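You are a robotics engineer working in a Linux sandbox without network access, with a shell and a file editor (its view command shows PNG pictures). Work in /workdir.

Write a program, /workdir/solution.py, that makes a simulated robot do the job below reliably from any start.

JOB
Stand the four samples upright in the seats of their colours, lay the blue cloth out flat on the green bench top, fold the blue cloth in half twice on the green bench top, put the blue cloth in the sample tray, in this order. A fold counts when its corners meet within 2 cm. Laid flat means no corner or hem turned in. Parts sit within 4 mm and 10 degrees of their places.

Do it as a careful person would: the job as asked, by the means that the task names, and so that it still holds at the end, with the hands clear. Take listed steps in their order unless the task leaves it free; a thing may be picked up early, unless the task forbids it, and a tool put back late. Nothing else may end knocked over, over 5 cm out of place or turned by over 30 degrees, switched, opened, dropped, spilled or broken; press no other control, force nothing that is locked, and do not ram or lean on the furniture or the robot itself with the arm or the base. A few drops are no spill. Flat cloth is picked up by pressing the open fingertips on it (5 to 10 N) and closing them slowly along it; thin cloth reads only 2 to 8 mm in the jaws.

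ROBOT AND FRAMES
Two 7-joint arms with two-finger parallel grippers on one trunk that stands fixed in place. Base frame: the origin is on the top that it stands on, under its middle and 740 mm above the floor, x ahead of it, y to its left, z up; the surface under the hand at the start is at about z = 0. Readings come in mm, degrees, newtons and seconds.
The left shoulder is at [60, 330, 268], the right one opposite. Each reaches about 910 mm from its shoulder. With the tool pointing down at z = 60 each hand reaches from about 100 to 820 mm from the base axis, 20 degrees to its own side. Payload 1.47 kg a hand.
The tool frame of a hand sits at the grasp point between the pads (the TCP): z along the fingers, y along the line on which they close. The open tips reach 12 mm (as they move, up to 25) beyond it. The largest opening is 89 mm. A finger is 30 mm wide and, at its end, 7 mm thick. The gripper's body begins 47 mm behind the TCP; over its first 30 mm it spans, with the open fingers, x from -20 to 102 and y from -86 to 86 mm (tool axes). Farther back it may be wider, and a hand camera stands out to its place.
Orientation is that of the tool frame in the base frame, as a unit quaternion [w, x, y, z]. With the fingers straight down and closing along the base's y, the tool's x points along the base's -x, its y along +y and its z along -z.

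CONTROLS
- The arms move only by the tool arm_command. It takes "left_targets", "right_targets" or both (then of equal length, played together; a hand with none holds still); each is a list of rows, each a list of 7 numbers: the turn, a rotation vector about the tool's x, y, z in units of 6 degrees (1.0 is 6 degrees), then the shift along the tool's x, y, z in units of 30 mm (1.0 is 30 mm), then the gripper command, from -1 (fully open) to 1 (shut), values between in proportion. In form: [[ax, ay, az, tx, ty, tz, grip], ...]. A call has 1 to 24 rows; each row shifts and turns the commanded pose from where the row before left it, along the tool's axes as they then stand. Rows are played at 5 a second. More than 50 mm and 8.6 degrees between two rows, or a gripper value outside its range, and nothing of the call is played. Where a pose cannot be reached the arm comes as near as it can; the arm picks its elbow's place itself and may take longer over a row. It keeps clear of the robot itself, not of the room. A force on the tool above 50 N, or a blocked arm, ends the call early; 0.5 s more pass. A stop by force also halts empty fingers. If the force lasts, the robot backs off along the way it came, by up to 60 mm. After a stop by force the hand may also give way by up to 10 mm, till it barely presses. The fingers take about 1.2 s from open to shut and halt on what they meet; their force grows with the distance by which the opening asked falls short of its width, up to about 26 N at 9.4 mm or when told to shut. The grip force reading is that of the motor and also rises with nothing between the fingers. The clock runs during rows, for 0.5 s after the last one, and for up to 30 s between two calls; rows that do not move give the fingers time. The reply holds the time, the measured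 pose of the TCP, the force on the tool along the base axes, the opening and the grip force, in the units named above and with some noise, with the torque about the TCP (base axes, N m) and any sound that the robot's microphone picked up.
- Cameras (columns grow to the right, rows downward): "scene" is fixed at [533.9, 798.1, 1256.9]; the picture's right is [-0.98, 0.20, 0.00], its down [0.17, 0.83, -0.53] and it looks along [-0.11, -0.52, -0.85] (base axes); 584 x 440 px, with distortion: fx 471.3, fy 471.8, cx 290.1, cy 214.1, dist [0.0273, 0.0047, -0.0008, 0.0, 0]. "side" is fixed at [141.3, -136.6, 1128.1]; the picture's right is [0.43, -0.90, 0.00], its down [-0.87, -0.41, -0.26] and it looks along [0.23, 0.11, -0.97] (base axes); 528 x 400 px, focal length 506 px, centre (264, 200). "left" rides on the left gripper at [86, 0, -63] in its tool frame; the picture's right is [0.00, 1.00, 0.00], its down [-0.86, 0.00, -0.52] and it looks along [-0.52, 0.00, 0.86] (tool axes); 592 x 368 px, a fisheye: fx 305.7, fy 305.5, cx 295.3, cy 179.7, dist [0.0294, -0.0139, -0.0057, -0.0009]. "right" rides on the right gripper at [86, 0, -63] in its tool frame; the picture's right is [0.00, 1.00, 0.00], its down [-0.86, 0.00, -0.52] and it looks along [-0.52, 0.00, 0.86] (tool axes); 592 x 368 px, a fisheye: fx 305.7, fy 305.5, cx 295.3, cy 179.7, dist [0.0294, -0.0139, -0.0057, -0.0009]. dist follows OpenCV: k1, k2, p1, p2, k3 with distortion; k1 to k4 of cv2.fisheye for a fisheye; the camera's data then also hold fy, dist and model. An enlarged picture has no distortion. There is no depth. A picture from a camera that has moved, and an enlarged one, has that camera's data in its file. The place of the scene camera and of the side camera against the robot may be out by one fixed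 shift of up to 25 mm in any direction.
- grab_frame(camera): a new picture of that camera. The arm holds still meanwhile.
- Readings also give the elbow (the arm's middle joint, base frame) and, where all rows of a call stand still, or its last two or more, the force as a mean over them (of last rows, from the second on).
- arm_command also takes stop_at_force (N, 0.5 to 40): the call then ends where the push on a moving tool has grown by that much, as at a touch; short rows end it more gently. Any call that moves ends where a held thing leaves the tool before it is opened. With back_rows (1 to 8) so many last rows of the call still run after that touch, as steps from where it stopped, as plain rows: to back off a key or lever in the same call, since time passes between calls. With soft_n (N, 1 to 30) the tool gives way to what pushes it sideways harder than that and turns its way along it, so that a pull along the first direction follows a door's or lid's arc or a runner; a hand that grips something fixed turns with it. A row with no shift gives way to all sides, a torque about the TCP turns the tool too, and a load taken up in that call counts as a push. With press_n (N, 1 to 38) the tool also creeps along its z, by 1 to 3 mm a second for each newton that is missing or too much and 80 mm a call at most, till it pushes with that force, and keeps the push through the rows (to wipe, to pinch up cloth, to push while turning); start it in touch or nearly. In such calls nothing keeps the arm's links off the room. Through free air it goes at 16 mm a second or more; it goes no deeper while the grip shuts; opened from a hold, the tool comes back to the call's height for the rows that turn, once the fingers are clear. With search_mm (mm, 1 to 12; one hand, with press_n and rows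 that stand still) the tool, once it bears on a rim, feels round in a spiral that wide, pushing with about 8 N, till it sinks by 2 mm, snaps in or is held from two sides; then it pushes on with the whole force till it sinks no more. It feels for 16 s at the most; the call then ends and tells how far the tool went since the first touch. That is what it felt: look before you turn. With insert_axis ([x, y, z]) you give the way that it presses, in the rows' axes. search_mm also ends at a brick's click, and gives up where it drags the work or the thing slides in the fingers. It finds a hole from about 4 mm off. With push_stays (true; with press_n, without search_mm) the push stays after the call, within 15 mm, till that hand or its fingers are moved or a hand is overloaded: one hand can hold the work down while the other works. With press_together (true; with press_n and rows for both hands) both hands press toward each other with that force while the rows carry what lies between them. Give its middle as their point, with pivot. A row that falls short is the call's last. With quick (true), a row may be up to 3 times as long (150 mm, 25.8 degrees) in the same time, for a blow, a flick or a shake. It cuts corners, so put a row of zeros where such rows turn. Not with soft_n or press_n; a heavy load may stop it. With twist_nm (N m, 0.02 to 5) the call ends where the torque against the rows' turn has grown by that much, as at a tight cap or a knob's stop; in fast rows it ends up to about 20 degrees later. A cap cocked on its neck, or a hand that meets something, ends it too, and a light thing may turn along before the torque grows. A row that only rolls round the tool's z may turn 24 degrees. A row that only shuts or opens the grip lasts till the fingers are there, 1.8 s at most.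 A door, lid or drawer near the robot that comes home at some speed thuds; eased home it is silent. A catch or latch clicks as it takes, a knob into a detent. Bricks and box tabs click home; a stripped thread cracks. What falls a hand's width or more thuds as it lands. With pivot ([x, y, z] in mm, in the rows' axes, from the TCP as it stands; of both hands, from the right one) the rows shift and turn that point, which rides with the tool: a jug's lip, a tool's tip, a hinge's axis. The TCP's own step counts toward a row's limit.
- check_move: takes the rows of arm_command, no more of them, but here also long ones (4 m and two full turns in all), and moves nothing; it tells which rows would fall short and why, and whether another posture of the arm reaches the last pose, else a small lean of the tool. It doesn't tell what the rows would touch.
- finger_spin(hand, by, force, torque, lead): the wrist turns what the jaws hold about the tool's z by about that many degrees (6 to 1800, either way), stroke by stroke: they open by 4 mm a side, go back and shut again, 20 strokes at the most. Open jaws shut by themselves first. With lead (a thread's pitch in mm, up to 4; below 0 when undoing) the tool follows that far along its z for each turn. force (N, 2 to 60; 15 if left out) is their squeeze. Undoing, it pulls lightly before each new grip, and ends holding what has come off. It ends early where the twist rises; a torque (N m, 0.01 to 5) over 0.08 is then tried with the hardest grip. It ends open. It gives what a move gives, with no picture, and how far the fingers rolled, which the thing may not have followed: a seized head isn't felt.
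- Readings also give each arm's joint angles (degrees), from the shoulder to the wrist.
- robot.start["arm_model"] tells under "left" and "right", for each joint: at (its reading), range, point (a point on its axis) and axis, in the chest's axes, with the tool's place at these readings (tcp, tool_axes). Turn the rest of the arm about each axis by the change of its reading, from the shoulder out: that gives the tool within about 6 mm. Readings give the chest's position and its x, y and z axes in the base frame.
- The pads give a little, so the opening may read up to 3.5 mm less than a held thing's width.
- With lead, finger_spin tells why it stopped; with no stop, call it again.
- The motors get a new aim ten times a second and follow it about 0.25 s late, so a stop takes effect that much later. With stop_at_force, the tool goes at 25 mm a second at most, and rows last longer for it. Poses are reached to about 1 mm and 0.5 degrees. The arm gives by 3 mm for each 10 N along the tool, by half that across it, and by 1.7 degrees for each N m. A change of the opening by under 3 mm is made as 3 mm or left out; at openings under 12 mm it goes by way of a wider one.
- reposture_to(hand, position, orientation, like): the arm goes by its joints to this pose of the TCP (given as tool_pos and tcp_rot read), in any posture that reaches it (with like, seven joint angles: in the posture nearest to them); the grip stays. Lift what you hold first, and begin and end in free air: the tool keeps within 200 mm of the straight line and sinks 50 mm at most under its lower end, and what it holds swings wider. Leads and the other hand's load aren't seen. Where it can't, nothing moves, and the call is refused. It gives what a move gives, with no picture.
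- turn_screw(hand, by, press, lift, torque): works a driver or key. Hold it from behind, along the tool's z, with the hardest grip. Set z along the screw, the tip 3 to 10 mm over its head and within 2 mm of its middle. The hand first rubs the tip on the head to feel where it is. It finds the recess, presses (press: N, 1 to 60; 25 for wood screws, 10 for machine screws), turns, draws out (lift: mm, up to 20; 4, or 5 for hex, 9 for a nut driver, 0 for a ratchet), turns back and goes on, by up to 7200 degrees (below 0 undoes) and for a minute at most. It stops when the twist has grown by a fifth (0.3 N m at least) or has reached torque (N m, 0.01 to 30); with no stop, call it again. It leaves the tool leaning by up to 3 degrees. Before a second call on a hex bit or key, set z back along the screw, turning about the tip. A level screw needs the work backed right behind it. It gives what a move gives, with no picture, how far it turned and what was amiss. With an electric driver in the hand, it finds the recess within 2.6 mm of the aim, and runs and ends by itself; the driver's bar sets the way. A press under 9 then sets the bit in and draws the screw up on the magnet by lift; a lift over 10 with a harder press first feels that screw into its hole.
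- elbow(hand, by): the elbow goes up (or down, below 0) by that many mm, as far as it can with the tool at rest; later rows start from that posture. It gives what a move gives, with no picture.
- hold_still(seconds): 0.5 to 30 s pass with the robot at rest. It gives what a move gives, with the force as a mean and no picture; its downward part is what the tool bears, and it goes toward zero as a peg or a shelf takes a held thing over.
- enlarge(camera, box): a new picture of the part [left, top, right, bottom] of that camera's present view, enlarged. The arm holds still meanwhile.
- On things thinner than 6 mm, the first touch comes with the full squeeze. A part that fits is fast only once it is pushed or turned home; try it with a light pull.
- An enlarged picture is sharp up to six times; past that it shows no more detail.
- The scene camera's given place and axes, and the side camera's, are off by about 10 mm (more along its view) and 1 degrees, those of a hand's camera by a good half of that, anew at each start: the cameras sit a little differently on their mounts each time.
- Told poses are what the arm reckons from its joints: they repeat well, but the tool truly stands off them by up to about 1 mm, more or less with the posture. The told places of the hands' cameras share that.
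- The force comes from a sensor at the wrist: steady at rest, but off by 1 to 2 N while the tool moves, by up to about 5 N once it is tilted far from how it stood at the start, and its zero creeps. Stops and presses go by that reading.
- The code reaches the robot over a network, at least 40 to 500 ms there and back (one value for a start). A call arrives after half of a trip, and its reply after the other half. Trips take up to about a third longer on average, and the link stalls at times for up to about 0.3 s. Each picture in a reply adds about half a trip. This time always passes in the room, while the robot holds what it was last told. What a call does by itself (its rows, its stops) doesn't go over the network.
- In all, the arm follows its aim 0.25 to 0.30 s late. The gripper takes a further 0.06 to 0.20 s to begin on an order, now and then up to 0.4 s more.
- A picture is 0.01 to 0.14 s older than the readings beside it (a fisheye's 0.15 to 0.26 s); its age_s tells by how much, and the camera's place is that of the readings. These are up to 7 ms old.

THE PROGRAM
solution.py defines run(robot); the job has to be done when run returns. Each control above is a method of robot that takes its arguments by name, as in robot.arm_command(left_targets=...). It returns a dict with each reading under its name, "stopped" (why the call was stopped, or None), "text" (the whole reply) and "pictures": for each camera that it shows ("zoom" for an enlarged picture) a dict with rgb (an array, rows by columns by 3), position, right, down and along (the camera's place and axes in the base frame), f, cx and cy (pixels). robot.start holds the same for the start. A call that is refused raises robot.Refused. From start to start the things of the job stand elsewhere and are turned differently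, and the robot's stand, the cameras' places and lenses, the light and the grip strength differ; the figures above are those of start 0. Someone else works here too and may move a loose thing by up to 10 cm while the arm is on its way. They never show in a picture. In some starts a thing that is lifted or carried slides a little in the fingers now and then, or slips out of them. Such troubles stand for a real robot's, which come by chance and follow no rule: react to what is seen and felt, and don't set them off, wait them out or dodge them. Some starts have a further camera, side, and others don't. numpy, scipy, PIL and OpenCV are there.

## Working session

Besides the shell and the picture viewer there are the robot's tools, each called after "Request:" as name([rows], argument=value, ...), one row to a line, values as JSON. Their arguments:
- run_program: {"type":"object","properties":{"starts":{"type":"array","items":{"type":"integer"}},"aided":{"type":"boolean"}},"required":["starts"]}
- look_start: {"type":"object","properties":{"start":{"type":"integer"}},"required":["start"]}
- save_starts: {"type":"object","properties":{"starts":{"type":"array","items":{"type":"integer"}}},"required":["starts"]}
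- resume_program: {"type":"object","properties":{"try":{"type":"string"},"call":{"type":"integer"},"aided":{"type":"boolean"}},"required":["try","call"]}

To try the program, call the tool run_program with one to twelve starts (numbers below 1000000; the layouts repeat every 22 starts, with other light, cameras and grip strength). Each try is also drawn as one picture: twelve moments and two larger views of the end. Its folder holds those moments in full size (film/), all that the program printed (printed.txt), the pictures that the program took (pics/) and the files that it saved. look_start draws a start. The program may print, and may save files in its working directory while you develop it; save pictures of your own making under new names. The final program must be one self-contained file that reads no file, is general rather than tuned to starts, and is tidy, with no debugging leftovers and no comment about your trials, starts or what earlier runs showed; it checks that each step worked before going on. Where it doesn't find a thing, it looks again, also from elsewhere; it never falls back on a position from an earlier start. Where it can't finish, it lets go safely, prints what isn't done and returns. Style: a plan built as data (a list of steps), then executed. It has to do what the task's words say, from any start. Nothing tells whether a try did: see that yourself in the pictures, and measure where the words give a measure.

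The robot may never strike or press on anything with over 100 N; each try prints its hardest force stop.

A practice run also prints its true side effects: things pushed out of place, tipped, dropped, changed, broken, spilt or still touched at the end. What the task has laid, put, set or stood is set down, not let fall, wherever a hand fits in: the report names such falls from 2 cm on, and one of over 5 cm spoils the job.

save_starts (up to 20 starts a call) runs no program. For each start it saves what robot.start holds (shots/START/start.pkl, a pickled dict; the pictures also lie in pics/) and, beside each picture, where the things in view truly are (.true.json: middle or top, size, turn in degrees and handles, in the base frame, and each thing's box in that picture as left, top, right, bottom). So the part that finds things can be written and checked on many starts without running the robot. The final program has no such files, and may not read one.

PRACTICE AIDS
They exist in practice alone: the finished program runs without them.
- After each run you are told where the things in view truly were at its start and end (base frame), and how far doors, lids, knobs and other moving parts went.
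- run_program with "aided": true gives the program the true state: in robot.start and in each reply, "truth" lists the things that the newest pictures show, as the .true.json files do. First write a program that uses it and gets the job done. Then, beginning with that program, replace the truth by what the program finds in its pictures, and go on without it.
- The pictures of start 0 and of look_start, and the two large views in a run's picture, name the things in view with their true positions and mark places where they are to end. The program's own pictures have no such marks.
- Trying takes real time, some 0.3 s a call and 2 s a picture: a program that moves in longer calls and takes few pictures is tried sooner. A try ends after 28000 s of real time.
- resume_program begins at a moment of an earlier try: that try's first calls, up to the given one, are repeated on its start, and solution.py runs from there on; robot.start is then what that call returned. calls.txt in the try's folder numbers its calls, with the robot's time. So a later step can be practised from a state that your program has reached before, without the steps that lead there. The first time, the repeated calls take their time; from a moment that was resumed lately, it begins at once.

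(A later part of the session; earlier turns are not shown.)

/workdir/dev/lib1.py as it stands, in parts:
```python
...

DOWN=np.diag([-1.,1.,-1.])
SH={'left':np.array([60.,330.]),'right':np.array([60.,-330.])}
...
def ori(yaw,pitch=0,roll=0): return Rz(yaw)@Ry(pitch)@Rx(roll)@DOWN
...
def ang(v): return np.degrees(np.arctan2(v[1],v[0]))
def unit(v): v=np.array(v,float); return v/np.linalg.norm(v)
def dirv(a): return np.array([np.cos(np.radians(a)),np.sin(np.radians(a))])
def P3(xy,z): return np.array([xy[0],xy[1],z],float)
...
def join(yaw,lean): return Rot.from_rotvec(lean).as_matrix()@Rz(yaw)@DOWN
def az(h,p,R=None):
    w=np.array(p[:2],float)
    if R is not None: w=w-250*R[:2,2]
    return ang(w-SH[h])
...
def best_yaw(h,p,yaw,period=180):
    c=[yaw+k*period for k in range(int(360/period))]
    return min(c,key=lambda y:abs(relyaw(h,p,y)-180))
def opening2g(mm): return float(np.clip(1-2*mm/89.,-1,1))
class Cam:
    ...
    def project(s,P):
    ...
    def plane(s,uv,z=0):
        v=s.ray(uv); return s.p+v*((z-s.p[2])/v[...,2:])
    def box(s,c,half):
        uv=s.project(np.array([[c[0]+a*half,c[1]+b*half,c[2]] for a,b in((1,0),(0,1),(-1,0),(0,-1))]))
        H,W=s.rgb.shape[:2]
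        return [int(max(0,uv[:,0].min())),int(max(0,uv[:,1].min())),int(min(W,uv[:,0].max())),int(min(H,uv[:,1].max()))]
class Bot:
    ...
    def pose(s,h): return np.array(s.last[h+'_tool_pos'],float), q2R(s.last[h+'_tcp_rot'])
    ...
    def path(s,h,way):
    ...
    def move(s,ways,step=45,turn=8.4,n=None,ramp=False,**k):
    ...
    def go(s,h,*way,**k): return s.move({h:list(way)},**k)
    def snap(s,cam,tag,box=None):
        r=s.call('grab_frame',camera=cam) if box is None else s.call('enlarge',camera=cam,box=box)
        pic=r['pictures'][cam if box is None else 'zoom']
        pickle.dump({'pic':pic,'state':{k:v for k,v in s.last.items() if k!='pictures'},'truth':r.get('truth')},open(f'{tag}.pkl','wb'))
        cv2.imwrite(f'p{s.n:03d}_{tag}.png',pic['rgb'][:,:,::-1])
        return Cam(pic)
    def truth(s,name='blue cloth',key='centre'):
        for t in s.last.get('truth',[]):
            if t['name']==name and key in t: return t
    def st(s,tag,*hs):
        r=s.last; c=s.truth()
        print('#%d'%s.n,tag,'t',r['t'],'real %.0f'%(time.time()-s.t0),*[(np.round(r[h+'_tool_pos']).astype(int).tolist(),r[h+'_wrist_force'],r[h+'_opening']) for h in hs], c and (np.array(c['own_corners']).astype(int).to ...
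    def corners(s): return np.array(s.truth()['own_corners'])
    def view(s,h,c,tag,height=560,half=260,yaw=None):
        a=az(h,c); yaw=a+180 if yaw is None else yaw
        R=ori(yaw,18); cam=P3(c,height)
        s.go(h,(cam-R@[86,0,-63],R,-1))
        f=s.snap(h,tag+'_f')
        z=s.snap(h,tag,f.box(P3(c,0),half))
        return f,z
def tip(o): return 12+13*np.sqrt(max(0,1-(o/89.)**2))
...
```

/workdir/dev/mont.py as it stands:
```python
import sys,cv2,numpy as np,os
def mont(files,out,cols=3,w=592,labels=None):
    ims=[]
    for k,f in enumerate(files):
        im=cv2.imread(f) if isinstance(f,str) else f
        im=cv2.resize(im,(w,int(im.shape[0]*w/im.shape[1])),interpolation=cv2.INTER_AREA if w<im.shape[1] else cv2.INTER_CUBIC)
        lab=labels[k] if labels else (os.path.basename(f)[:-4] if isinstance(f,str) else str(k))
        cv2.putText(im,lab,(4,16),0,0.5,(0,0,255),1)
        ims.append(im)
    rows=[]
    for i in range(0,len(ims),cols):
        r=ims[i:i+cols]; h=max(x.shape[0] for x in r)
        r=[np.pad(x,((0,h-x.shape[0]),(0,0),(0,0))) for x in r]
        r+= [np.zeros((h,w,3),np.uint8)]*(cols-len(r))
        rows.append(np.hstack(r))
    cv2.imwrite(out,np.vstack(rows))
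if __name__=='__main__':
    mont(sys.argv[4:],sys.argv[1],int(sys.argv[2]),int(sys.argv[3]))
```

View /workdir/v/m.png

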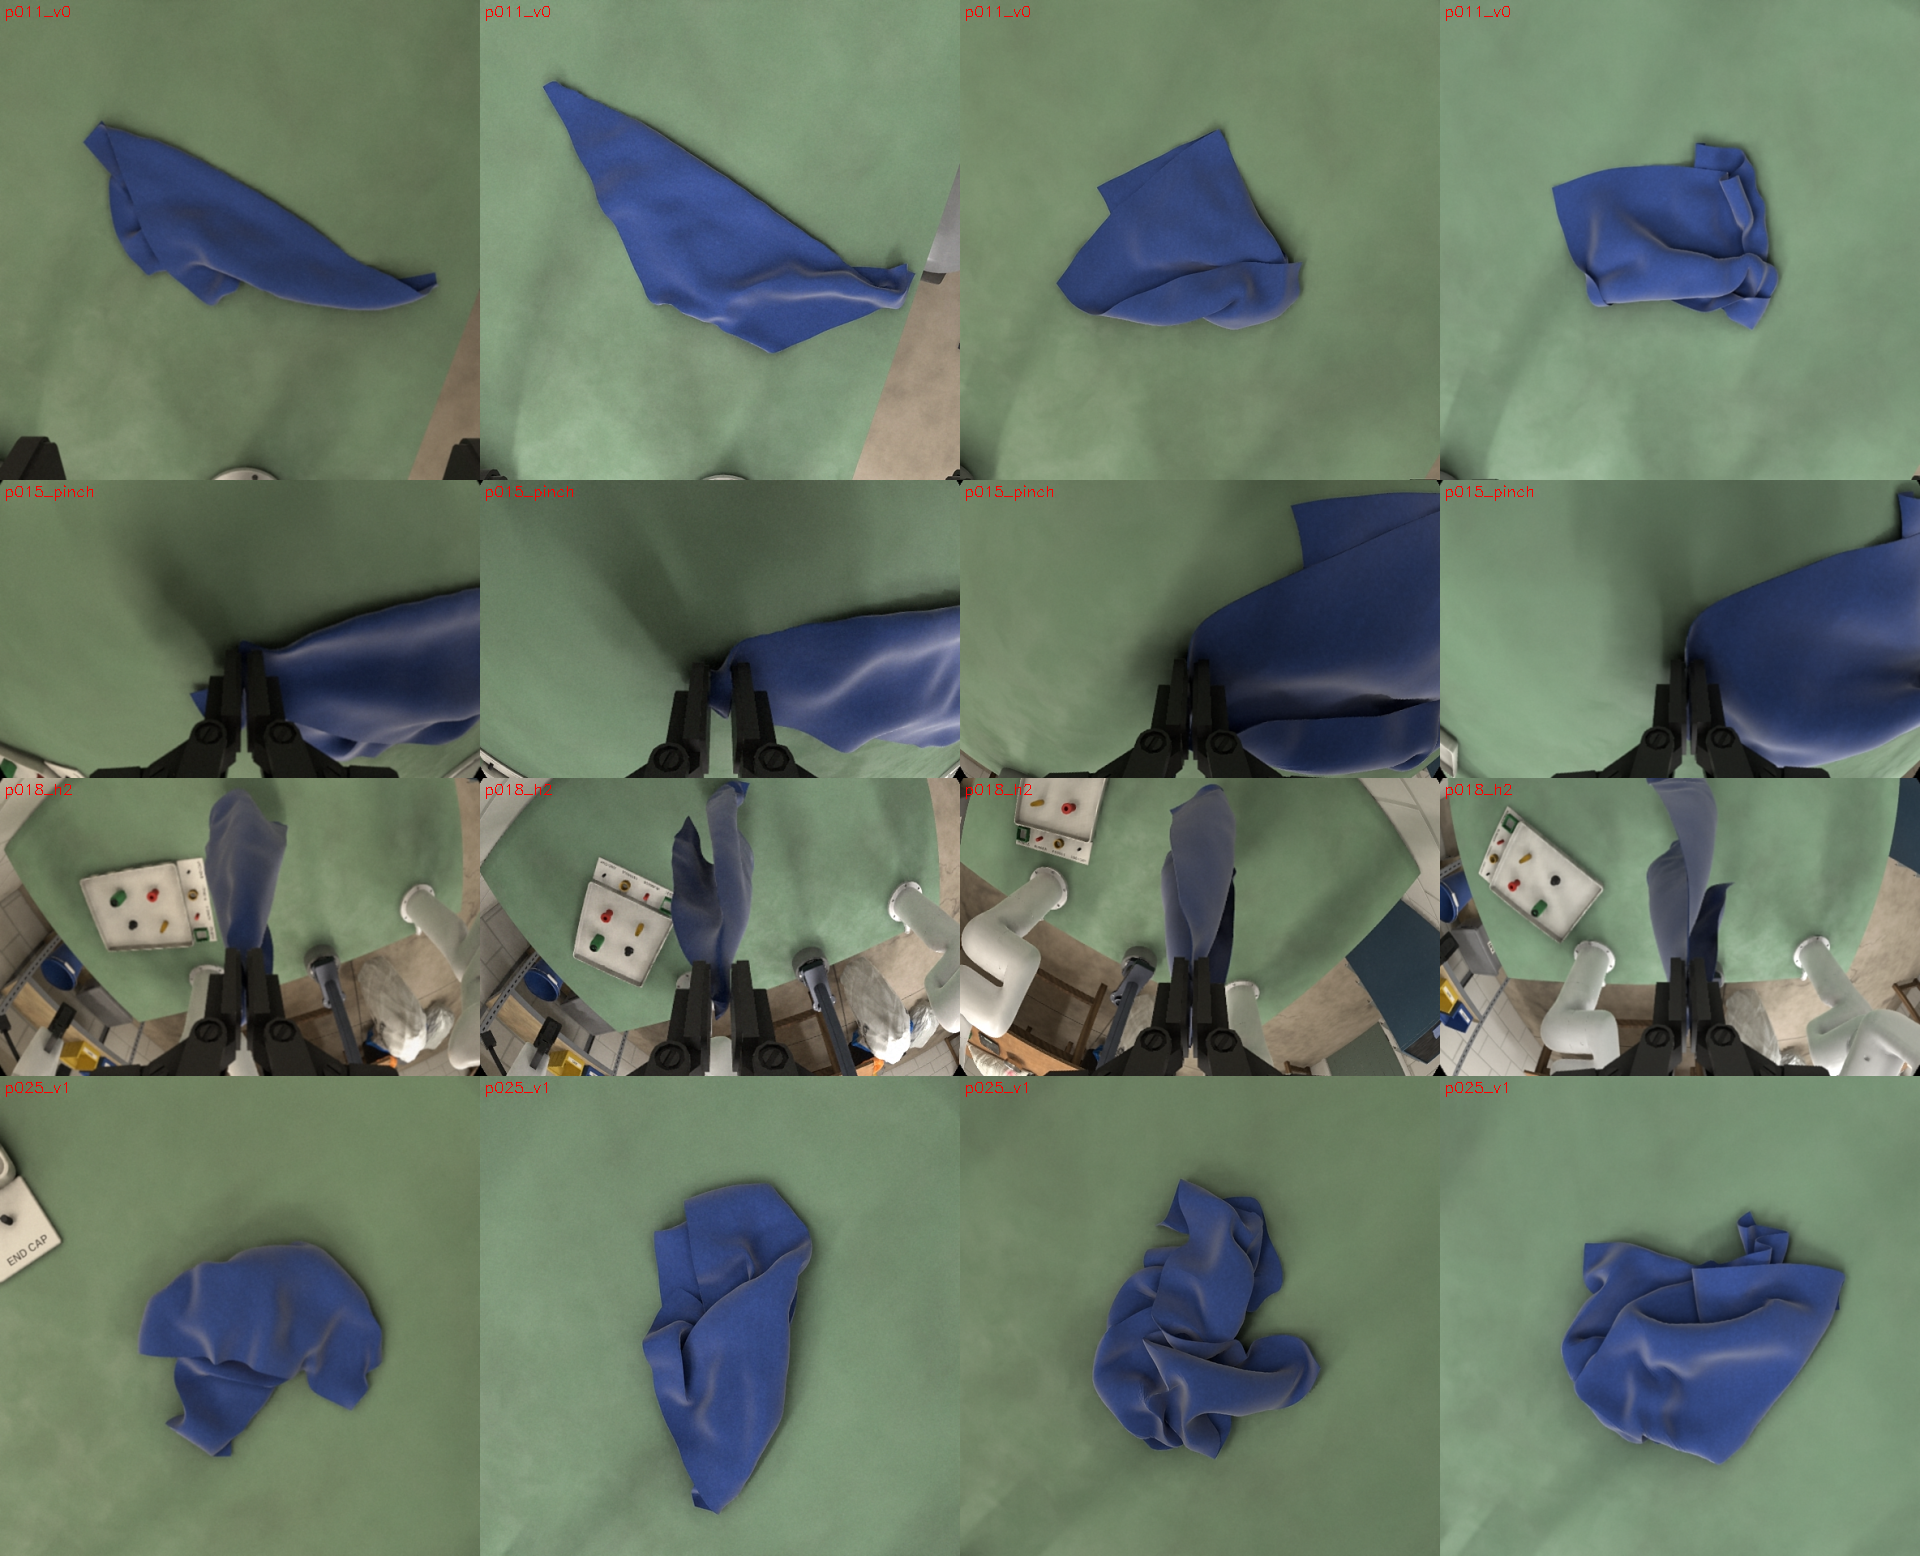

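```bash
cd /workdir; cat > dev/t1.py <<'E'
import sys; sys.path.insert(0,'dev')
from lib1 import *
def ortho(c,x0,x1,y0,y1,res,z=0):
    X,Y=np.meshgrid(np.arange(x0,x1,res),np.arange(y0,y1,res),indexing='ij')
    uv=c.project(np.stack([X,Y,X*0+z],-1)).astype(np.float32)
    return cv2.remap(c.rgb,uv[...,0],uv[...,1],cv2.INTER_LINEAR)
out=[]
for s in (0,15):
  O=[]
  for t in ('v0','v1'):
    c=Cam(pickle.load(open(f'runs/006_start{s}/{t}.pkl','rb'))['pic'])
    o=ortho(c,150,400,-330,-100,0.5).astype(np.float32)[...,1]
    l=np.log(o+1)
    O.append([cv2.GaussianBlur(l,(0,0),a)-cv2.GaussianBlur(l,(0,0),a*3) for a in (1.5,4,10)])
  for k in range(3):
    A=O[0][k][60:220,200:380];m=cv2.matchTemplate(O[1][k][20:260,160:420],A,cv2.TM_CCOEFF_NORMED); print(s,k,cv2.minMaxLoc(m)[1::2],A.std())
  out.append(np.hstack([np.clip(128+x*6000,0,255) for x in (O[0][0],O[1][0],O[0][1],O[1][1])]))
cv2.imwrite('v/m.png',np.vstack(out))
E
python3 dev/t1.py
```

```text
0 0 (0.0, (0, 0)) 0.0052774074
0 1 (0.009366565383970737, (80, 80)) 0.006191347
0 2 (0.037342995405197144, (80, 80)) 0.011230961
15 0 (0.04356781393289566, (63, 58)) 0.006002697
15 1 (0.1409769058227539, (78, 79)) 0.006283642
15 2 (0.1180352047085762, (80, 80)) 0.009538112[ WARN:0@0.846] global loadsave.cpp:1063 imwrite_ Unsupported depth image for selected encoder is fallbacked to CV_8U.
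```

View /workdir/v/m.png

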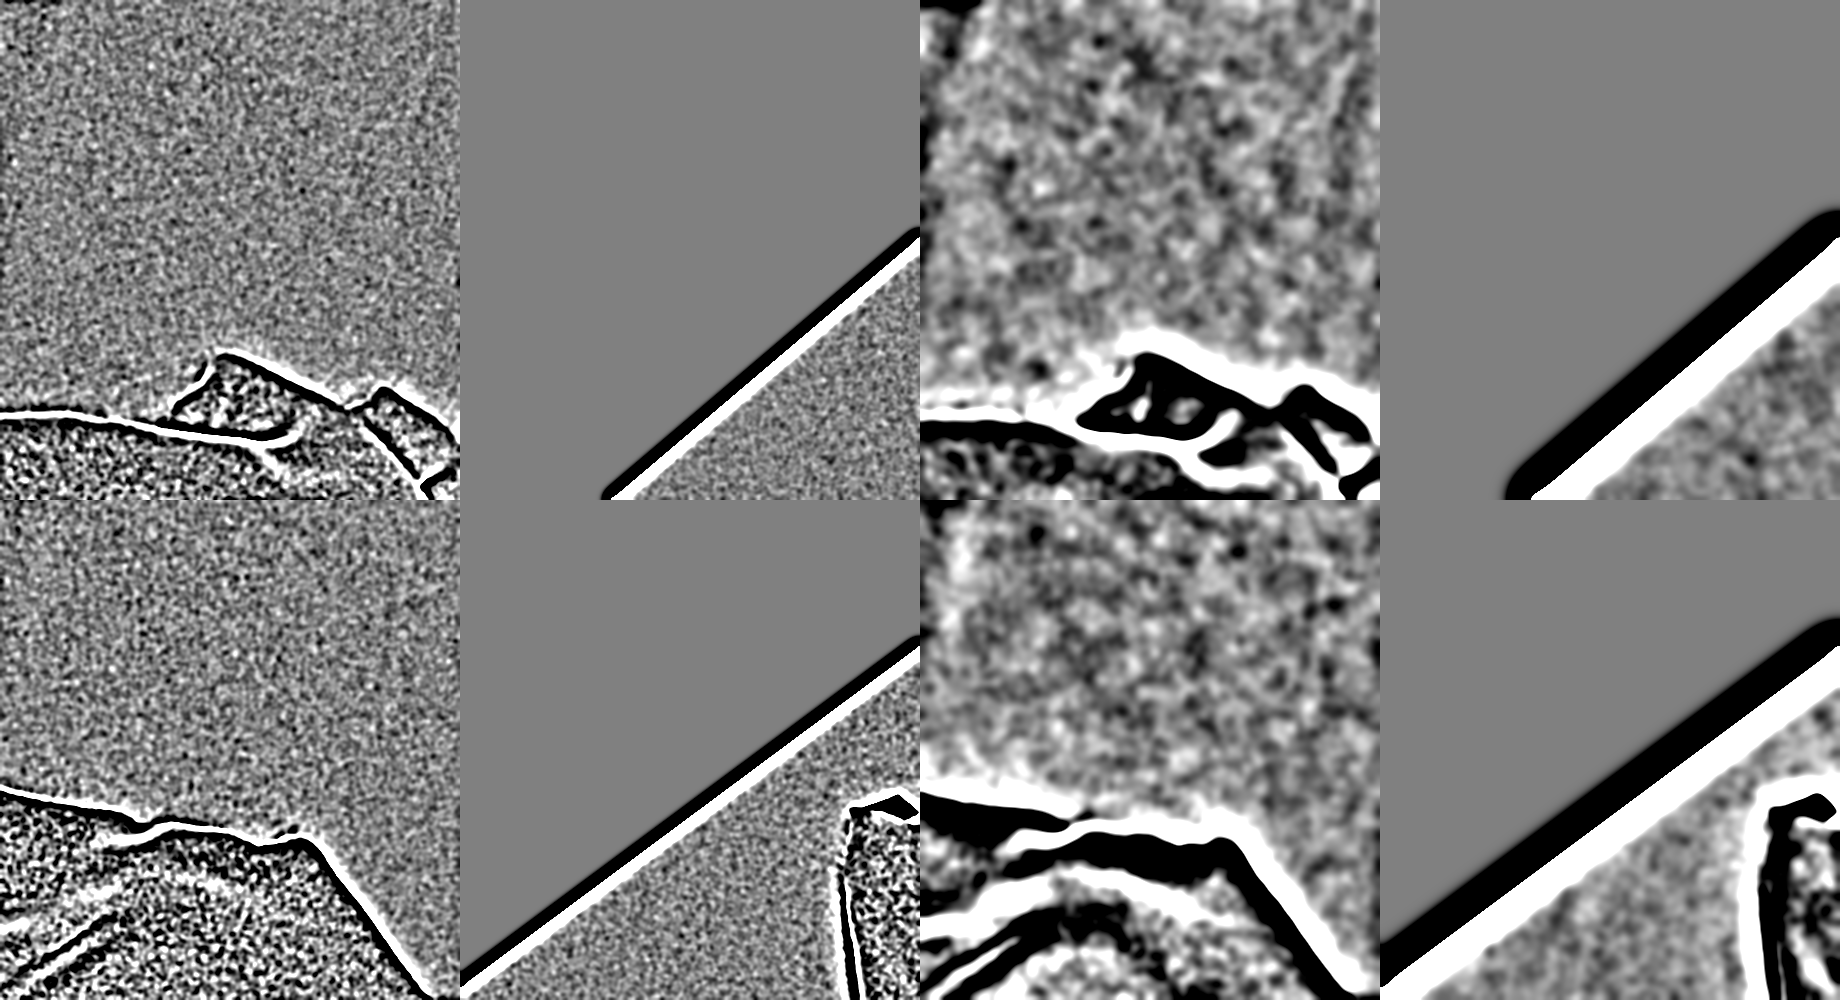

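```bash
cd /workdir; python3 - <<'E'
s=open('dev/lib1.py').read()
s=s.replace("DOWN=np.diag","def print(*a):\n    open('log.txt','a').write(' '.join(str(x) for x in a)+'\\n')\nDOWN=np.diag",1)
s+='''
def blue(rgb):
    f=cv2.GaussianBlur(rgb.astype(np.float32),(0,0),0.8)
    return (f[...,2]-f[...,1])/(f.sum(-1)+30)
def outline(cam,z=2):
    m=(blue(cam.rgb)>0.02).astype(np.uint8)
    m=cv2.morphologyEx(m,cv2.MORPH_OPEN,np.ones((2,2),np.uint8))
    cs,_=cv2.findContours(m,cv2.RETR_EXTERNAL,cv2.CHAIN_APPROX_NONE)
    c=max(cs,key=cv2.contourArea)[:,0].astype(float)
    return cam.plane(c,z)[:,:2]
PARK={'left':([300,480,330],ori(210)),'right':([300,-480,330],ori(150))}
def inward(O,p,r=40):
    X,Y=np.meshgrid(np.arange(-r,r+1,4),np.arange(-r,r+1,4)); G=np.c_[X.ravel(),Y.ravel()]; G=G[np.hypot(*G.T)<=r]
    ins=np.array([cv2.pointPolygonTest(O.astype(np.float32),tuple(map(float,p+g)),False)>0 for g in G])
    return unit(G[ins].mean(0)), ins.mean()*360
def pinch2(b,spots,width=34,force=6,drift=0.5):
    """spots: hand -> (centre at the start, inward direction, R)"""
    g=opening2g(width)
    b.move({h:[(P3(p,90),R,g),(P3(p,tip(width)+3),R,g)] for h,(p,d,R) in spots.items()})
    b.move({h:[(None,None,g)] for h in spots},n=2,press_n=force); b.st('pressed',*spots)
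    b.move({h:[(b.pose(h)[0]+P3(d*drift*(width-2)/2,0),None,1)] for h,(p,d,R) in spots.items()},n=6,ramp=True,press_n=force); b.st('pinched',*spots)
def hang_lay(b,h,L=420,release=True):
    p,_=b.pose(h)
    b.go(h,(P3(p,200),None),([390,100,440],None)); b.st('up',h)
    b.go(h,([390,60,330],None),([390,100-L*0.95,32],None),step=30); b.st('laid',h)
    if release:
        b.go(h,(None,None,0),(b.pose(h)[0]+[0,-20,10],None),(b.pose(h)[0]+[0,-20,100],None),step=25)
def stretch_lay(b,yc=-30,yaws=(135,225)):
    pl,pr=b.pose('left')[0],b.pose('right')[0]; D=np.linalg.norm(pl-pr); a0=ang(pl-pr); m=(pl+pr)/2
    b.move({'left':[(P3(pl,150),None)],'right':[(P3(pr,150),None)]})
    W={'left':[],'right':[]}; D2=min(D,250)
    Rl,Rr=b.pose('left')[1],b.pose('right')[1]
    for t in (0.5,1):
        c=m[:2]+(np.array([330,yc])-m[:2])*t; u=dirv(a0+(90-a0)*t)*(D+(D2-D)*t)/2
        W['left'].append((P3(c+u,150+210*t),ori(yaws[0]) if t==1 else None)); W['right'].append((P3(c-u,150+210*t),ori(yaws[1]) if t==1 else None))
    b.move(W); b.st('lifted','left','right')
    r=b.move({'left':[([330,yc+215,360],None)],'right':[([330,yc-215,360],None)]},step=4.5,stop_at_force=3); 
    b.st('stretched','left','right'); 
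    pl,pr=b.pose('left')[0],b.pose('right')[0]; D=np.linalg.norm(pl-pr); print('D',D,r['stopped'])
    b.snap('scene','hang',Cam(b.r.start['pictures']['scene']).box([330,yc,220],330) if 'pictures' in b.r.start and 'scene' in b.r.start['pictures'] else None)
    e=D/2-4
    b.move({h:[([190,yc+s*e,350],None),([240,yc+s*e,290],None),([500,yc+s*e,50],None),([540,yc+s*e,29],None)] for h,s in(('left',1),('right',-1))},step=30); b.st('laid2','left','right')
    b.move({h:[(None,None,opening2g(30))] for h in ('left','right')}); b.st('opened','left','right')
    b.move({h:[(b.pose(h)[0]+[15,s*15,0],None),(b.pose(h)[0]+[15,s*15,100],None)] for h,s in(('left',1),('right',-1))},step=25)
    return D
'''
open('dev/lib1.py','w').write(s)
E
cat > dev/e4.py <<'E'
def run(robot):
    b=Bot(robot); h='right'
    cl=np.array(b.truth()['centre']); top=b.truth()['top_z']
    p=cl[:2]+[35,0]
    if np.linalg.norm(p-SH[h])<215: p=SH[h]+215*unit(p-SH[h])
    R=ori(az(h,p)+180)
    b.move({'left':[PARK['left']],'right':[(P3(p,170),R,opening2g(30))]})
    b.go(h,(P3(p,top-12),R)); b.go(h,(None,None,1)); b.st('shut',h)
    hang_lay(b,h,380)
    f,z=b.view(h,[390,-90],'v0'); b.st('v0',h); O=outline(z)
    C=b.corners(); k=int(np.argmax(C[:,1]))
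    d,a=inward(O,C[k,:2]); p=C[k,:2]+14*d
    pinch2(b,{h:(p,d,ori(best_yaw(h,p,ang(d)+90)))})
    hang_lay(b,h,420,release=False)
    f,z=b.view('left',[390,-60],'v1'); b.st('v1',h); O=outline(z)
    C=b.corners(); sc=[(cv2.pointPolygonTest(O.astype(np.float32),tuple(map(float,C[j,:2])),True),inward(O,C[j,:2])[1],j) for j in((k+1)%4,(k+3)%4)]
    print(sc); j=min(sc,key=lambda s:s[1])[2]
    d,a=inward(O,C[j,:2]); p=C[j,:2]+14*d
    pinch2(b,{'left':(p,d,ori(best_yaw('left',p,ang(d)+90)))})
    stretch_lay(b)
    b.go('left',PARK['left'])
    f,z=b.view(h,[390,-30],'v2'); b.st('v2',h)
E
cat dev/lib1.py dev/e4.py > solution.py
```

```text
(no output)
```

Request:
run_program(starts=[0,2,5,6,14,15,20,21], aided=true)

```text
start 0: the program ran to its end; ended at 74 s after 32 calls; force stops 0; side effects: none; picture: runs/007_start0/film.png
truly, at the start (base frame, mm): green handle middle [409.0, 406.0, 30.0], turned -18.0 degrees; red runner middle [374.0, 317.0, 20.0], turned -18.0 degrees; brass ferrule middle [287.0, 341.0, 27.0], turned -18.0 degrees; black end cap middle [322.0, 429.0, 16.0], turned -18.0 degrees; blue cloth middle [226.0, -231.0, 23.0], its own corners [[221.0, -230.0, 1.0], [271.0, -331.0, 24.0], [280.0, -272.0, 63.0], [128.0, -118.0, 2.0]], 22% lying open; green bench top top [345.0, 95.0, 0.0], turned -90.0 degrees; sample tray top [352.0, 393.0, 4.0], turned -18.0 degrees; sample tray middle [343.0, 365.0, 14.0], turned -18.0 degrees
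truly, at the end (base frame, mm): green handle middle [409.0, 406.0, 30.0], turned -18.0 degrees; red runner middle [374.0, 317.0, 20.0], turned -18.0 degrees; brass ferrule middle [287.0, 341.0, 27.0], turned -18.0 degrees; black end cap middle [322.0, 429.0, 16.0], turned -18.0 degrees; blue cloth middle [428.0, -55.0, 2.0], its own corners [[531.0, -149.0, 1.0], [543.0, 126.0, 1.0], [200.0, 32.0, 5.0], [307.0, -261.0, 1.0]], 85% lying open; green bench top top [345.0, 95.0, 0.0], turned -90.0 degrees; sample tray top [352.0, 393.0, 4.0], turned -18.0 degrees; sample tray middle [343.0, 365.0, 14.0], turned -18.0 degrees

start 2: the program ran to its end; ended at 85 s after 34 calls; force stops 0; side effects: none; picture: runs/007_start2/film.png
truly, at the start (base frame, mm): green handle middle [154.0, 689.0, 30.0], turned 38.0 degrees; red runner middle [209.0, 612.0, 20.0], turned 38.0 degrees; brass ferrule middle [141.0, 552.0, 27.0], turned 38.0 degrees; black end cap middle [86.0, 630.0, 16.0], turned 38.0 degrees; blue cloth middle [229.0, -89.0, 20.0], its own corners [[209.0, -85.0, 1.0], [250.0, -206.0, 5.0], [254.0, -166.0, 41.0], [125.0, 22.0, 2.0]], 26% lying open; green bench top top [345.0, 245.0, 0.0], turned -90.0 degrees; sample tray top [133.0, 635.0, 4.0], turned 38.0 degrees; sample tray middle [152.0, 611.0, 14.0], turned 38.0 degrees
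truly, at the end (base frame, mm): green handle middle [154.0, 689.0, 30.0], turned 38.0 degrees; red runner middle [209.0, 612.0, 20.0], turned 38.0 degrees; brass ferrule middle [141.0, 552.0, 27.0], turned 38.0 degrees; black end cap middle [86.0, 630.0, 16.0], turned 38.0 degrees; blue cloth middle [400.0, -237.0, 9.0], its own corners [[326.0, -171.0, 1.0], [384.0, -201.0, 1.0], [328.0, -267.0, 17.0], [576.0, -219.0, 1.0]], 31% lying open; green bench top top [345.0, 245.0, 0.0], turned -90.0 degrees; sample tray top [133.0, 635.0, 4.0], turned 38.0 degrees; sample tray middle [152.0, 611.0, 14.0], turned 38.0 degrees

start 5: the program ran to its end; ended at 85 s after 31 calls; force stops 0; side effects: none; picture: runs/007_start5/film.png
truly, at the start (base frame, mm): green handle middle [285.0, 641.0, 30.0], turned -19.0 degrees; red runner middle [249.0, 553.0, 20.0], turned -19.0 degrees; brass ferrule middle [163.0, 578.0, 27.0], turned -19.0 degrees; black end cap middle [198.0, 666.0, 16.0], turned -19.0 degrees; blue cloth middle [185.0, -172.0, 26.0], its own corners [[196.0, -171.0, 1.0], [189.0, -288.0, 7.0], [232.0, -222.0, 52.0], [94.0, -61.0, 2.0]], 20% lying open; green bench top top [345.0, 195.0, 0.0], turned -90.0 degrees; sample tray top [228.0, 629.0, 4.0], turned -19.0 degrees; sample tray middle [218.0, 601.0, 14.0], turned -19.0 degrees
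truly, at the end (base frame, mm): green handle middle [285.0, 641.0, 30.0], turned -19.0 degrees; red runner middle [249.0, 553.0, 20.0], turned -19.0 degrees; brass ferrule middle [163.0, 578.0, 27.0], turned -19.0 degrees; black end cap middle [198.0, 666.0, 16.0], turned -19.0 degrees; blue cloth middle [370.0, 178.0, 12.0], its own corners [[348.0, 236.0, 1.0], [567.0, 200.0, 1.0], [367.0, 237.0, 1.0], [245.0, 106.0, 2.0]], 40% lying open; green bench top top [345.0, 195.0, 0.0], turned -90.0 degrees; sample tray top [228.0, 629.0, 4.0], turned -19.0 degrees; sample tray middle [218.0, 601.0, 14.0], turned -19.0 degrees

start 6: the program ran to its end; ended at 67 s after 31 calls; force stops 0; side effects: none; picture: runs/007_start6/film.png
truly, at the start (base frame, mm): green handle middle [226.0, 604.0, 30.0], turned -52.0 degrees; red runner middle [148.0, 550.0, 20.0], turned -53.0 degrees; brass ferrule middle [89.0, 618.0, 27.0], turned -52.0 degrees; black end cap middle [167.0, 672.0, 16.0], turned -52.0 degrees; blue cloth middle [216.0, -97.0, 24.0], its own corners [[213.0, -100.0, 3.0], [248.0, -190.0, 25.0], [156.0, -162.0, 3.0], [126.0, 23.0, 2.0]], 23% lying open; green bench top top [345.0, 245.0, 0.0], turned -90.0 degrees; sample tray top [172.0, 625.0, 4.0], turned -52.0 degrees; sample tray middle [148.0, 607.0, 14.0], turned -52.0 degrees
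truly, at the end (base frame, mm): green handle middle [226.0, 604.0, 30.0], turned -52.0 degrees; red runner middle [148.0, 550.0, 20.0], turned -53.0 degrees; brass ferrule middle [89.0, 618.0, 27.0], turned -52.0 degrees; black end cap middle [167.0, 672.0, 16.0], turned -52.0 degrees; blue cloth middle [511.0, 32.0, 9.0], its own corners [[553.0, 161.0, 21.0], [509.0, 169.0, 1.0], [327.0, -22.0, 2.0], [540.0, -190.0, 9.0]], 46% lying open; green bench top top [345.0, 245.0, 0.0], turned -90.0 degrees; sample tray top [172.0, 625.0, 4.0], turned -52.0 degrees; sample tray middle [148.0, 607.0, 14.0], turned -52.0 degrees
solution.py:15: RuntimeWarning: invalid value encountered in divide
  def unit(v): v=np.array(v,float); return v/np.linalg.norm(v)

start 14: the program ran to its end; ended at 70 s after 31 calls; force stops 0; side effects: none; picture: runs/007_start14/film.png
truly, at the start (base frame, mm): green handle middle [334.0, 619.0, 30.0], turned 24.0 degrees; red runner middle [367.0, 530.0, 20.0], turned 24.0 degrees; brass ferrule middle [287.0, 489.0, 27.0], turned 24.0 degrees; black end cap middle [253.0, 578.0, 16.0], turned 24.0 degrees; blue cloth middle [225.0, -184.0, 23.0], its own corners [[232.0, -188.0, 6.0], [301.0, -265.0, 18.0], [259.0, -192.0, 87.0], [94.0, -106.0, 1.0]], 23% lying open; green bench top top [345.0, 195.0, 0.0], turned -90.0 degrees; sample tray top [300.0, 571.0, 4.0], turned 24.0 degrees; sample tray middle [312.0, 544.0, 14.0], turned 24.0 degrees
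truly, at the end (base frame, mm): green handle middle [334.0, 619.0, 30.0], turned 24.0 degrees; red runner middle [367.0, 530.0, 20.0], turned 24.0 degrees; brass ferrule middle [287.0, 489.0, 27.0], turned 24.0 degrees; black end cap middle [253.0, 578.0, 16.0], turned 24.0 degrees; blue cloth middle [388.0, -29.0, 3.0], its own corners [[558.0, -172.0, 4.0], [553.0, 129.0, 1.0], [297.0, 107.0, 1.0], [287.0, -138.0, 1.0]], 73% lying open; green bench top top [345.0, 195.0, 0.0], turned -90.0 degrees; sample tray top [300.0, 571.0, 4.0], turned 24.0 degrees; sample tray middle [312.0, 544.0, 14.0], turned 24.0 degrees
solution.py:15: RuntimeWarning: invalid value encountered in divide
  def unit(v): v=np.array(v,float); return v/np.linalg.norm(v)

start 15: the program crashed; ended at 37 s after 17 calls; force stops 0; side effects: none; picture: runs/007_start15/film.png
truly, at the start (base frame, mm): green handle middle [333.0, 490.0, 30.0], turned 34.0 degrees; red runner middle [383.0, 409.0, 20.0], turned 34.0 degrees; brass ferrule middle [311.0, 354.0, 27.0], turned 34.0 degrees; black end cap middle [262.0, 435.0, 16.0], turned 34.0 degrees; blue cloth middle [240.0, -212.0, 24.0], its own corners [[223.0, -228.0, 4.0], [270.0, -317.0, 27.0], [287.0, -246.0, 43.0], [133.0, -110.0, 2.0]], 22% lying open; green bench top top [345.0, 145.0, 0.0], turned -90.0 degrees; sample tray top [309.0, 437.0, 4.0], turned 34.0 degrees; sample tray middle [326.0, 412.0, 14.0], turned 34.0 degrees
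truly, at the end (base frame, mm): green handle middle [333.0, 490.0, 30.0], turned 34.0 degrees; red runner middle [383.0, 409.0, 20.0], turned 34.0 degrees; brass ferrule middle [311.0, 354.0, 27.0], turned 34.0 degrees; black end cap middle [262.0, 435.0, 16.0], turned 34.0 degrees; blue cloth middle [380.0, -63.0, 12.0], its own corners [[402.0, 128.0, 16.0], [385.0, 14.0, 3.0], [383.0, -305.0, 1.0], [369.0, -58.0, 1.0]], 35% lying open; green bench top top [345.0, 145.0, 0.0], turned -90.0 degrees; sample tray top [309.0, 437.0, 4.0], turned 34.0 degrees
solution.py:15: RuntimeWarning: invalid value encountered in divide
  def unit(v): v=np.array(v,float); return v/np.linalg.norm(v)
Traceback (most recent call last):
  File "solution.py", line 200, in run
    pinch2(b,{'left':(p,d,ori(best_yaw('left',p,ang(d)+90)))})
    ~~~~~~^^^^^^^^^^^^^^^^^^^^^^^^^^^^^^^^^^^^^^^^^^^^^^^^^^^^
  File "solution.py", line 155, in pinch2
    b.move({h:[(P3(p,90),R,g),(P3(p,tip(width)+3),R,g)] for h,(p,d,R) in spots.items()})
    ~~~~~~^^^^^^^^^^^^^^^^^^^^^^^^^^^^^^^^^^^^^^^^^^^^^^^^^^^^^^^^^^^^^^^^^^^^^^^^^^^^^^
  File "solution.py", line 92, in move
    c=n or max(s.count(P[i],P[i+1],step,turn) for P in paths.values())
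           ~~~^^^^^^^^^^^^^^^^^^^^^^^^^^^^^^^^^^^^^^^^^^^^^^^^^^^^^^^^
  File "solution.py", line 92, in <genexpr>
    c=n or max(s.count(P[i],P[i+1],step,turn) for P in paths.values())
               ~~~~~~~^^^^^^^^^^^^^^^^^^^^^^^
  File "solution.py", line 87, in count
    return max(1,int(np.ceil(max(np.linalg.norm(b[:3]-a[:3])/step,(abs(b[3]-a[3])+np.degrees(np.linalg.norm(b[4:7]-a[4:7])))/turn)-1e-6)))
                 ~~~^^^^^^^^^^^^^^^^^^^^^^^^^^^^^^^^^^^^^^^^^^^^^^^^^^^^^^^^^^^^^^^^^^^^^^^^^^^^^^^^^^^^^^^^^^^^^^^^^^^^^^^^^^^^^^^^^^^^^
ValueError: cannot convert float NaN to integer

start 20: the program ran to its end; ended at 77 s after 32 calls; force stops 0; side effects: none; picture: runs/007_start20/film.png
truly, at the start (base frame, mm): green handle middle [385.0, 370.0, 30.0], turned -76.0 degrees; red runner middle [292.0, 351.0, 20.0], turned -76.0 degrees; brass ferrule middle [265.0, 437.0, 27.0], turned -76.0 degrees; black end cap middle [358.0, 456.0, 16.0], turned -76.0 degrees; blue cloth middle [174.0, -207.0, 25.0], its own corners [[166.0, -215.0, 1.0], [244.0, -291.0, 18.0], [228.0, -221.0, 85.0], [31.0, -154.0, 1.0]], 22% lying open; green bench top top [345.0, 95.0, 0.0], turned -90.0 degrees; sample tray top [344.0, 411.0, 4.0], turned -76.0 degrees; sample tray middle [315.0, 404.0, 14.0], turned -76.0 degrees
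truly, at the end (base frame, mm): green handle middle [385.0, 370.0, 30.0], turned -76.0 degrees; red runner middle [292.0, 351.0, 20.0], turned -76.0 degrees; brass ferrule middle [265.0, 437.0, 27.0], turned -76.0 degrees; black end cap middle [358.0, 456.0, 16.0], turned -76.0 degrees; blue cloth middle [402.0, -221.0, 13.0], its own corners [[316.0, -180.0, 1.0], [453.0, -221.0, 2.0], [303.0, -283.0, 7.0], [563.0, -254.0, 18.0]], 26% lying open; green bench top top [345.0, 95.0, 0.0], turned -90.0 degrees; sample tray top [344.0, 411.0, 4.0], turned -76.0 degrees; sample tray middle [315.0, 404.0, 14.0], turned -76.0 degrees
solution.py:15: RuntimeWarning: invalid value encountered in divide
  def unit(v): v=np.array(v,float); return v/np.linalg.norm(v)

start 21: the program ran to its end; ended at 74 s after 32 calls; force stops 0; side effects: none; picture: runs/007_start21/film.png
truly, at the start (base frame, mm): green handle middle [241.0, 446.0, 30.0], turned 135.0 degrees; red runner middle [312.0, 510.0, 20.0], turned 135.0 degrees; brass ferrule middle [379.0, 450.0, 27.0], turned 135.0 degrees; black end cap middle [309.0, 386.0, 16.0], turned 135.0 degrees; blue cloth middle [185.0, -211.0, 24.0], its own corners [[196.0, -216.0, 6.0], [215.0, -322.0, 15.0], [186.0, -304.0, 19.0], [61.0, -114.0, 2.0]], 26% lying open; green bench top top [345.0, 95.0, 0.0], turned -90.0 degrees; sample tray top [298.0, 432.0, 4.0], turned 135.0 degrees; sample tray middle [319.0, 453.0, 14.0], turned 135.0 degrees
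truly, at the end (base frame, mm): green handle middle [241.0, 446.0, 30.0], turned 135.0 degrees; red runner middle [312.0, 510.0, 20.0], turned 135.0 degrees; brass ferrule middle [379.0, 450.0, 27.0], turned 135.0 degrees; black end cap middle [309.0, 386.0, 16.0], turned 135.0 degrees; blue cloth middle [409.0, 148.0, 12.0], its own corners [[270.0, 267.0, 14.0], [362.0, 114.0, 2.0], [344.0, 135.0, 18.0], [421.0, 190.0, 7.0]], 31% lying open; green bench top top [345.0, 95.0, 0.0], turned -90.0 degrees; sample tray top [298.0, 432.0, 4.0], turned 135.0 degrees; sample tray middle [319.0, 453.0, 14.0], turned 135.0 degrees
```

```bash
cd /workdir; cat runs/007_start0/log.txt; grep -h -E "short|stopped|^D |v2|^\[" runs/007*/log.txt | cut -c1-230;  python3 dev/mont.py v/m.png 6 330 $(for s in 0 2 5 6 14 15 20 21; do ls runs/007_start$s/p*_v[012].png; done)
```

```text
#4 shut t 13.1 real 25 ([260, -232, 56], [0.1, -0.2, 0.1], 1.6) ([[221, -230, 1], [263, -334, 24], [272, -255, 43], [126, -116, 2]], 0.23, 50.0)
#5 up t 17.2 real 43 ([390, 100, 440], [0.0, -0.1, -0.6], 1.6) ([[386, 140, 1], [382, 65, 79], [405, 107, 395], [396, 65, 125]], 0.1, 419.0)
#6 laid t 22.4 real 60 ([390, -261, 33], [0.3, -0.1, -0.1], 1.6) ([[391, 106, 1], [359, -39, 1], [409, -258, 1], [352, -63, 1]], 0.37, 33.0)
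#10 v0 t 27.6 real 73 ([341, -126, 474], [-0.2, 0.4, 0.5], 88.8) ([[391, 106, 1], [359, -39, 1], [406, -261, 1], [352, -63, 1]], 0.37, 32.0)
#12 pressed t 31.9 real 81 ([401, 97, 26], [-1.0, -1.3, 6.4], 34.0) ([[393, 108, 1], [359, -39, 1], [406, -261, 1], [352, -64, 1]], 0.37, 32.0)
#13 pinched t 33.6 real 89 ([407, 93, 29], [-1.1, 0.6, 9.6], 4.8) ([[396, 109, 1], [359, -39, 1], [406, -261, 1], [352, -65, 1]], 0.37, 33.0)
#14 up t 36.3 real 103 ([393, 102, 433], [0.2, 0.2, -0.6], 1.6) ([[392, 174, 347], [421, 136, 92], [338, 32, 6], [321, 124, 152]], 0.1, 416.0)
#15 laid t 40.9 real 122 ([390, -300, 32], [0.0, 0.3, 0.9], 2.0) ([[500, -310, 26], [443, -16, 1], [273, 0, 1], [389, -71, 47]], 0.36, 52.0)
#18 v1 t 44.7 real 136 ([390, -300, 32], [0.0, 0.1, 0.4], 2.0) ([[500, -307, 28], [443, -16, 1], [273, 0, 1], [389, -71, 47]], 0.36, 52.0)
[(3.459635055904708, np.float64(127.19242902208202), 1), (32.65334662942051, np.float64(354.3217665615142), 3)]
#20 pressed t 49.1 real 147 ([437, -30, 26], [-1.1, 0.5, 5.9], 34.0) ([[500, -307, 28], [445, -17, 1], [273, 0, 1], [389, -68, 48]], 0.36, 50.0)
#21 pinched t 50.9 real 152 ([436, -38, 26], [-0.7, 0.5, 6.4], 2.0) ([[500, -307, 28], [439, -38, 0], [273, 0, 1], [390, -66, 46]], 0.36, 49.0)
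#23 lifted t 55.1 real 167 ([329, 95, 360], [0.4, -0.3, 0.0], 2.0) ([329, -154, 360], [0.1, 0.1, -0.6], 1.6) ([[342, -61, 285], [331, 93, 334], [319, 53, 1], [262, -172, 86]], 0.18, 346.0)
#24 stretched t 57.8 real 175 ([330, 131, 360], [0.3, -1.3, -0.1], 2.0) ([330, -191, 360], [-0.3, 1.6, -0.2], 2.0) ([[364, -149, 276], [333, 129, 335], [314, 66, 16], [266, -158, 82]], 0.14, 347.0)
D 322.000403726455 stopped in row 11 (left hand): the force on the tool changed by as much as was asked; the commanded pose now lies on the row's line, as far along as the tool got
#26 laid2 t 63.8 real 194 ([539, 126, 28], [0.1, -0.9, 0.5], 2.0) ([542, -188, 30], [-0.5, 1.4, 2.1], 2.0) ([[528, -159, 0], [541, 125, 2], [205, 33, 5], [304, -263, 1]], 0.82, 20.0)
#27 opened t 65.4 real 198 ([539, 126, 28], [-0.1, 0.3, 0.1], 30.0) ([542, -189, 28], [0.3, 0.2, 0.0], 30.0) ([[531, -149, 1], [536, 120, 1], [200, 32, 5], [307, -261, 1]], 0.83, 19.0)
#32 v2 t 73.4 real 209 ([343, -73, 473], [-0.5, 0.4, 0.5], 88.8) ([[531, -149, 1], [543, 126, 1], [200, 32, 5], [307, -261, 1]], 0.85, 17.0)
[(3.459635055904708, np.float64(127.19242902208202), 1), (32.65334662942051, np.float64(354.3217665615142), 3)]
D 322.000403726455 stopped in row 11 (left hand): the force on the tool changed by as much as was asked; the commanded pose now lies on the row's line, as far along as the tool got
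#32 v2 t 73.4 real 209 ([343, -73, 473], [-0.5, 0.4, 0.5], 88.8) ([[531, -149, 1], [543, 126, 1], [200, 32, 5], [307, -261, 1]], 0.85, 17.0)
[(-3.931788452073784, np.float64(73.81703470031546), 1), (42.63139043519939, np.float64(360.0), 3)]
D 271.8031824684914 stopped in row 7 (left hand): the force on the tool changed by as much as was asked; the commanded pose now lies on the row's line, as far along as the tool got
#31 v2 t 69.6 real 229 ([344, -73, 474], [-0.3, -0.3, 0.1], 88.4) ([[558, -172, 4], [553, 129, 1], [297, 107, 1], [287, -138, 1]], 0.73, 17.0)
[(43.44077914681372, np.float64(360.0), 1), (65.93693140280062, np.float64(360.0), 3)]
stopped stopped in row 19 (right hand): the held thing left the tool; the commanded pose is now the measured one
[(2.35632855900351, np.float64(96.52996845425868), 3), (2.4210570932861835, np.float64(228.26498422712936), 1)]
  short by 237 left [12.2, 33.0, 59.1, 88.6, -32.1, 68.7, -29.2]
stopped stopped in row 1 (left hand): the arm was blocked (arm near the other arm); the commanded pose is now the measured one
  short by 281 left [44.9, 17.6, 13.1, 95.4, -5.5, 60.7, -45.3]
  short by 328 right [44.3, -12.1, -39.9, 157.1, -13.9, 32.9, -4.6]
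D 426.40381095857947 None
#34 v2 t 84.6 real 265 ([343, -71, 473], [-0.4, -0.9, -0.2], 88.4) ([[326, -171, 1], [384, -201, 1], [328, -267, 17], [576, -219, 1]], 0.31, 33.0)
[(-6.45797917350092, np.float64(106.75078864353311), 0), (72.83091036251201, np.float64(360.0), 2)]
D 431.6015060214689 None
#32 v2 t 75.7 real 241 ([343, -74, 473], [-0.3, -1.0, -0.9], 88.8) ([[316, -180, 1], [453, -221, 2], [303, -283, 7], [563, -254, 18]], 0.26, 39.0)
[(-3.3448553716349356, np.float64(130.59936908517352), 3), (28.6657463177463, np.float64(331.608832807571), 1)]
D 427.40142723205776 None
stopped stopped in row 22 (left hand): the held thing left the tool; the commanded pose is now the measured one
#32 v2 t 73.9 real 205 ([344, -71, 474], [0.4, -0.2, -0.3], 88.3) ([[270, 267, 14], [362, 114, 2], [344, 135, 18], [421, 190, 7]], 0.31, 49.0)
[(-1.3242980280495327, np.float64(102.20820189274448), 1), (14.76251794677644, np.float64(261.19873817034704), 3)]
D 431.00655447452306 None
#31 v2 t 83.4 real 210 ([344, -72, 474], [0.0, 0.0, -0.2], 88.8) ([[348, 236, 1], [567, 200, 1], [367, 237, 1], [245, 106, 2]], 0.4, 50.0)
[(3.437667447886889, np.float64(230.53627760252365), 0), (86.02254633571926, np.float64(360.0), 2)]
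D 347.5035971036847 stopped in row 14 (right hand): the force on the tool changed by as much as was asked; the commanded pose now lies on the row's line, as far along as the tool got
#31 v2 t 66.5 real 228 ([343, -73, 474], [0.4, 0.6, -0.3], 88.7) ([[553, 161, 21], [509, 169, 1], [327, -22, 2], [540, -190, 9]], 0.46, 32.0)
```

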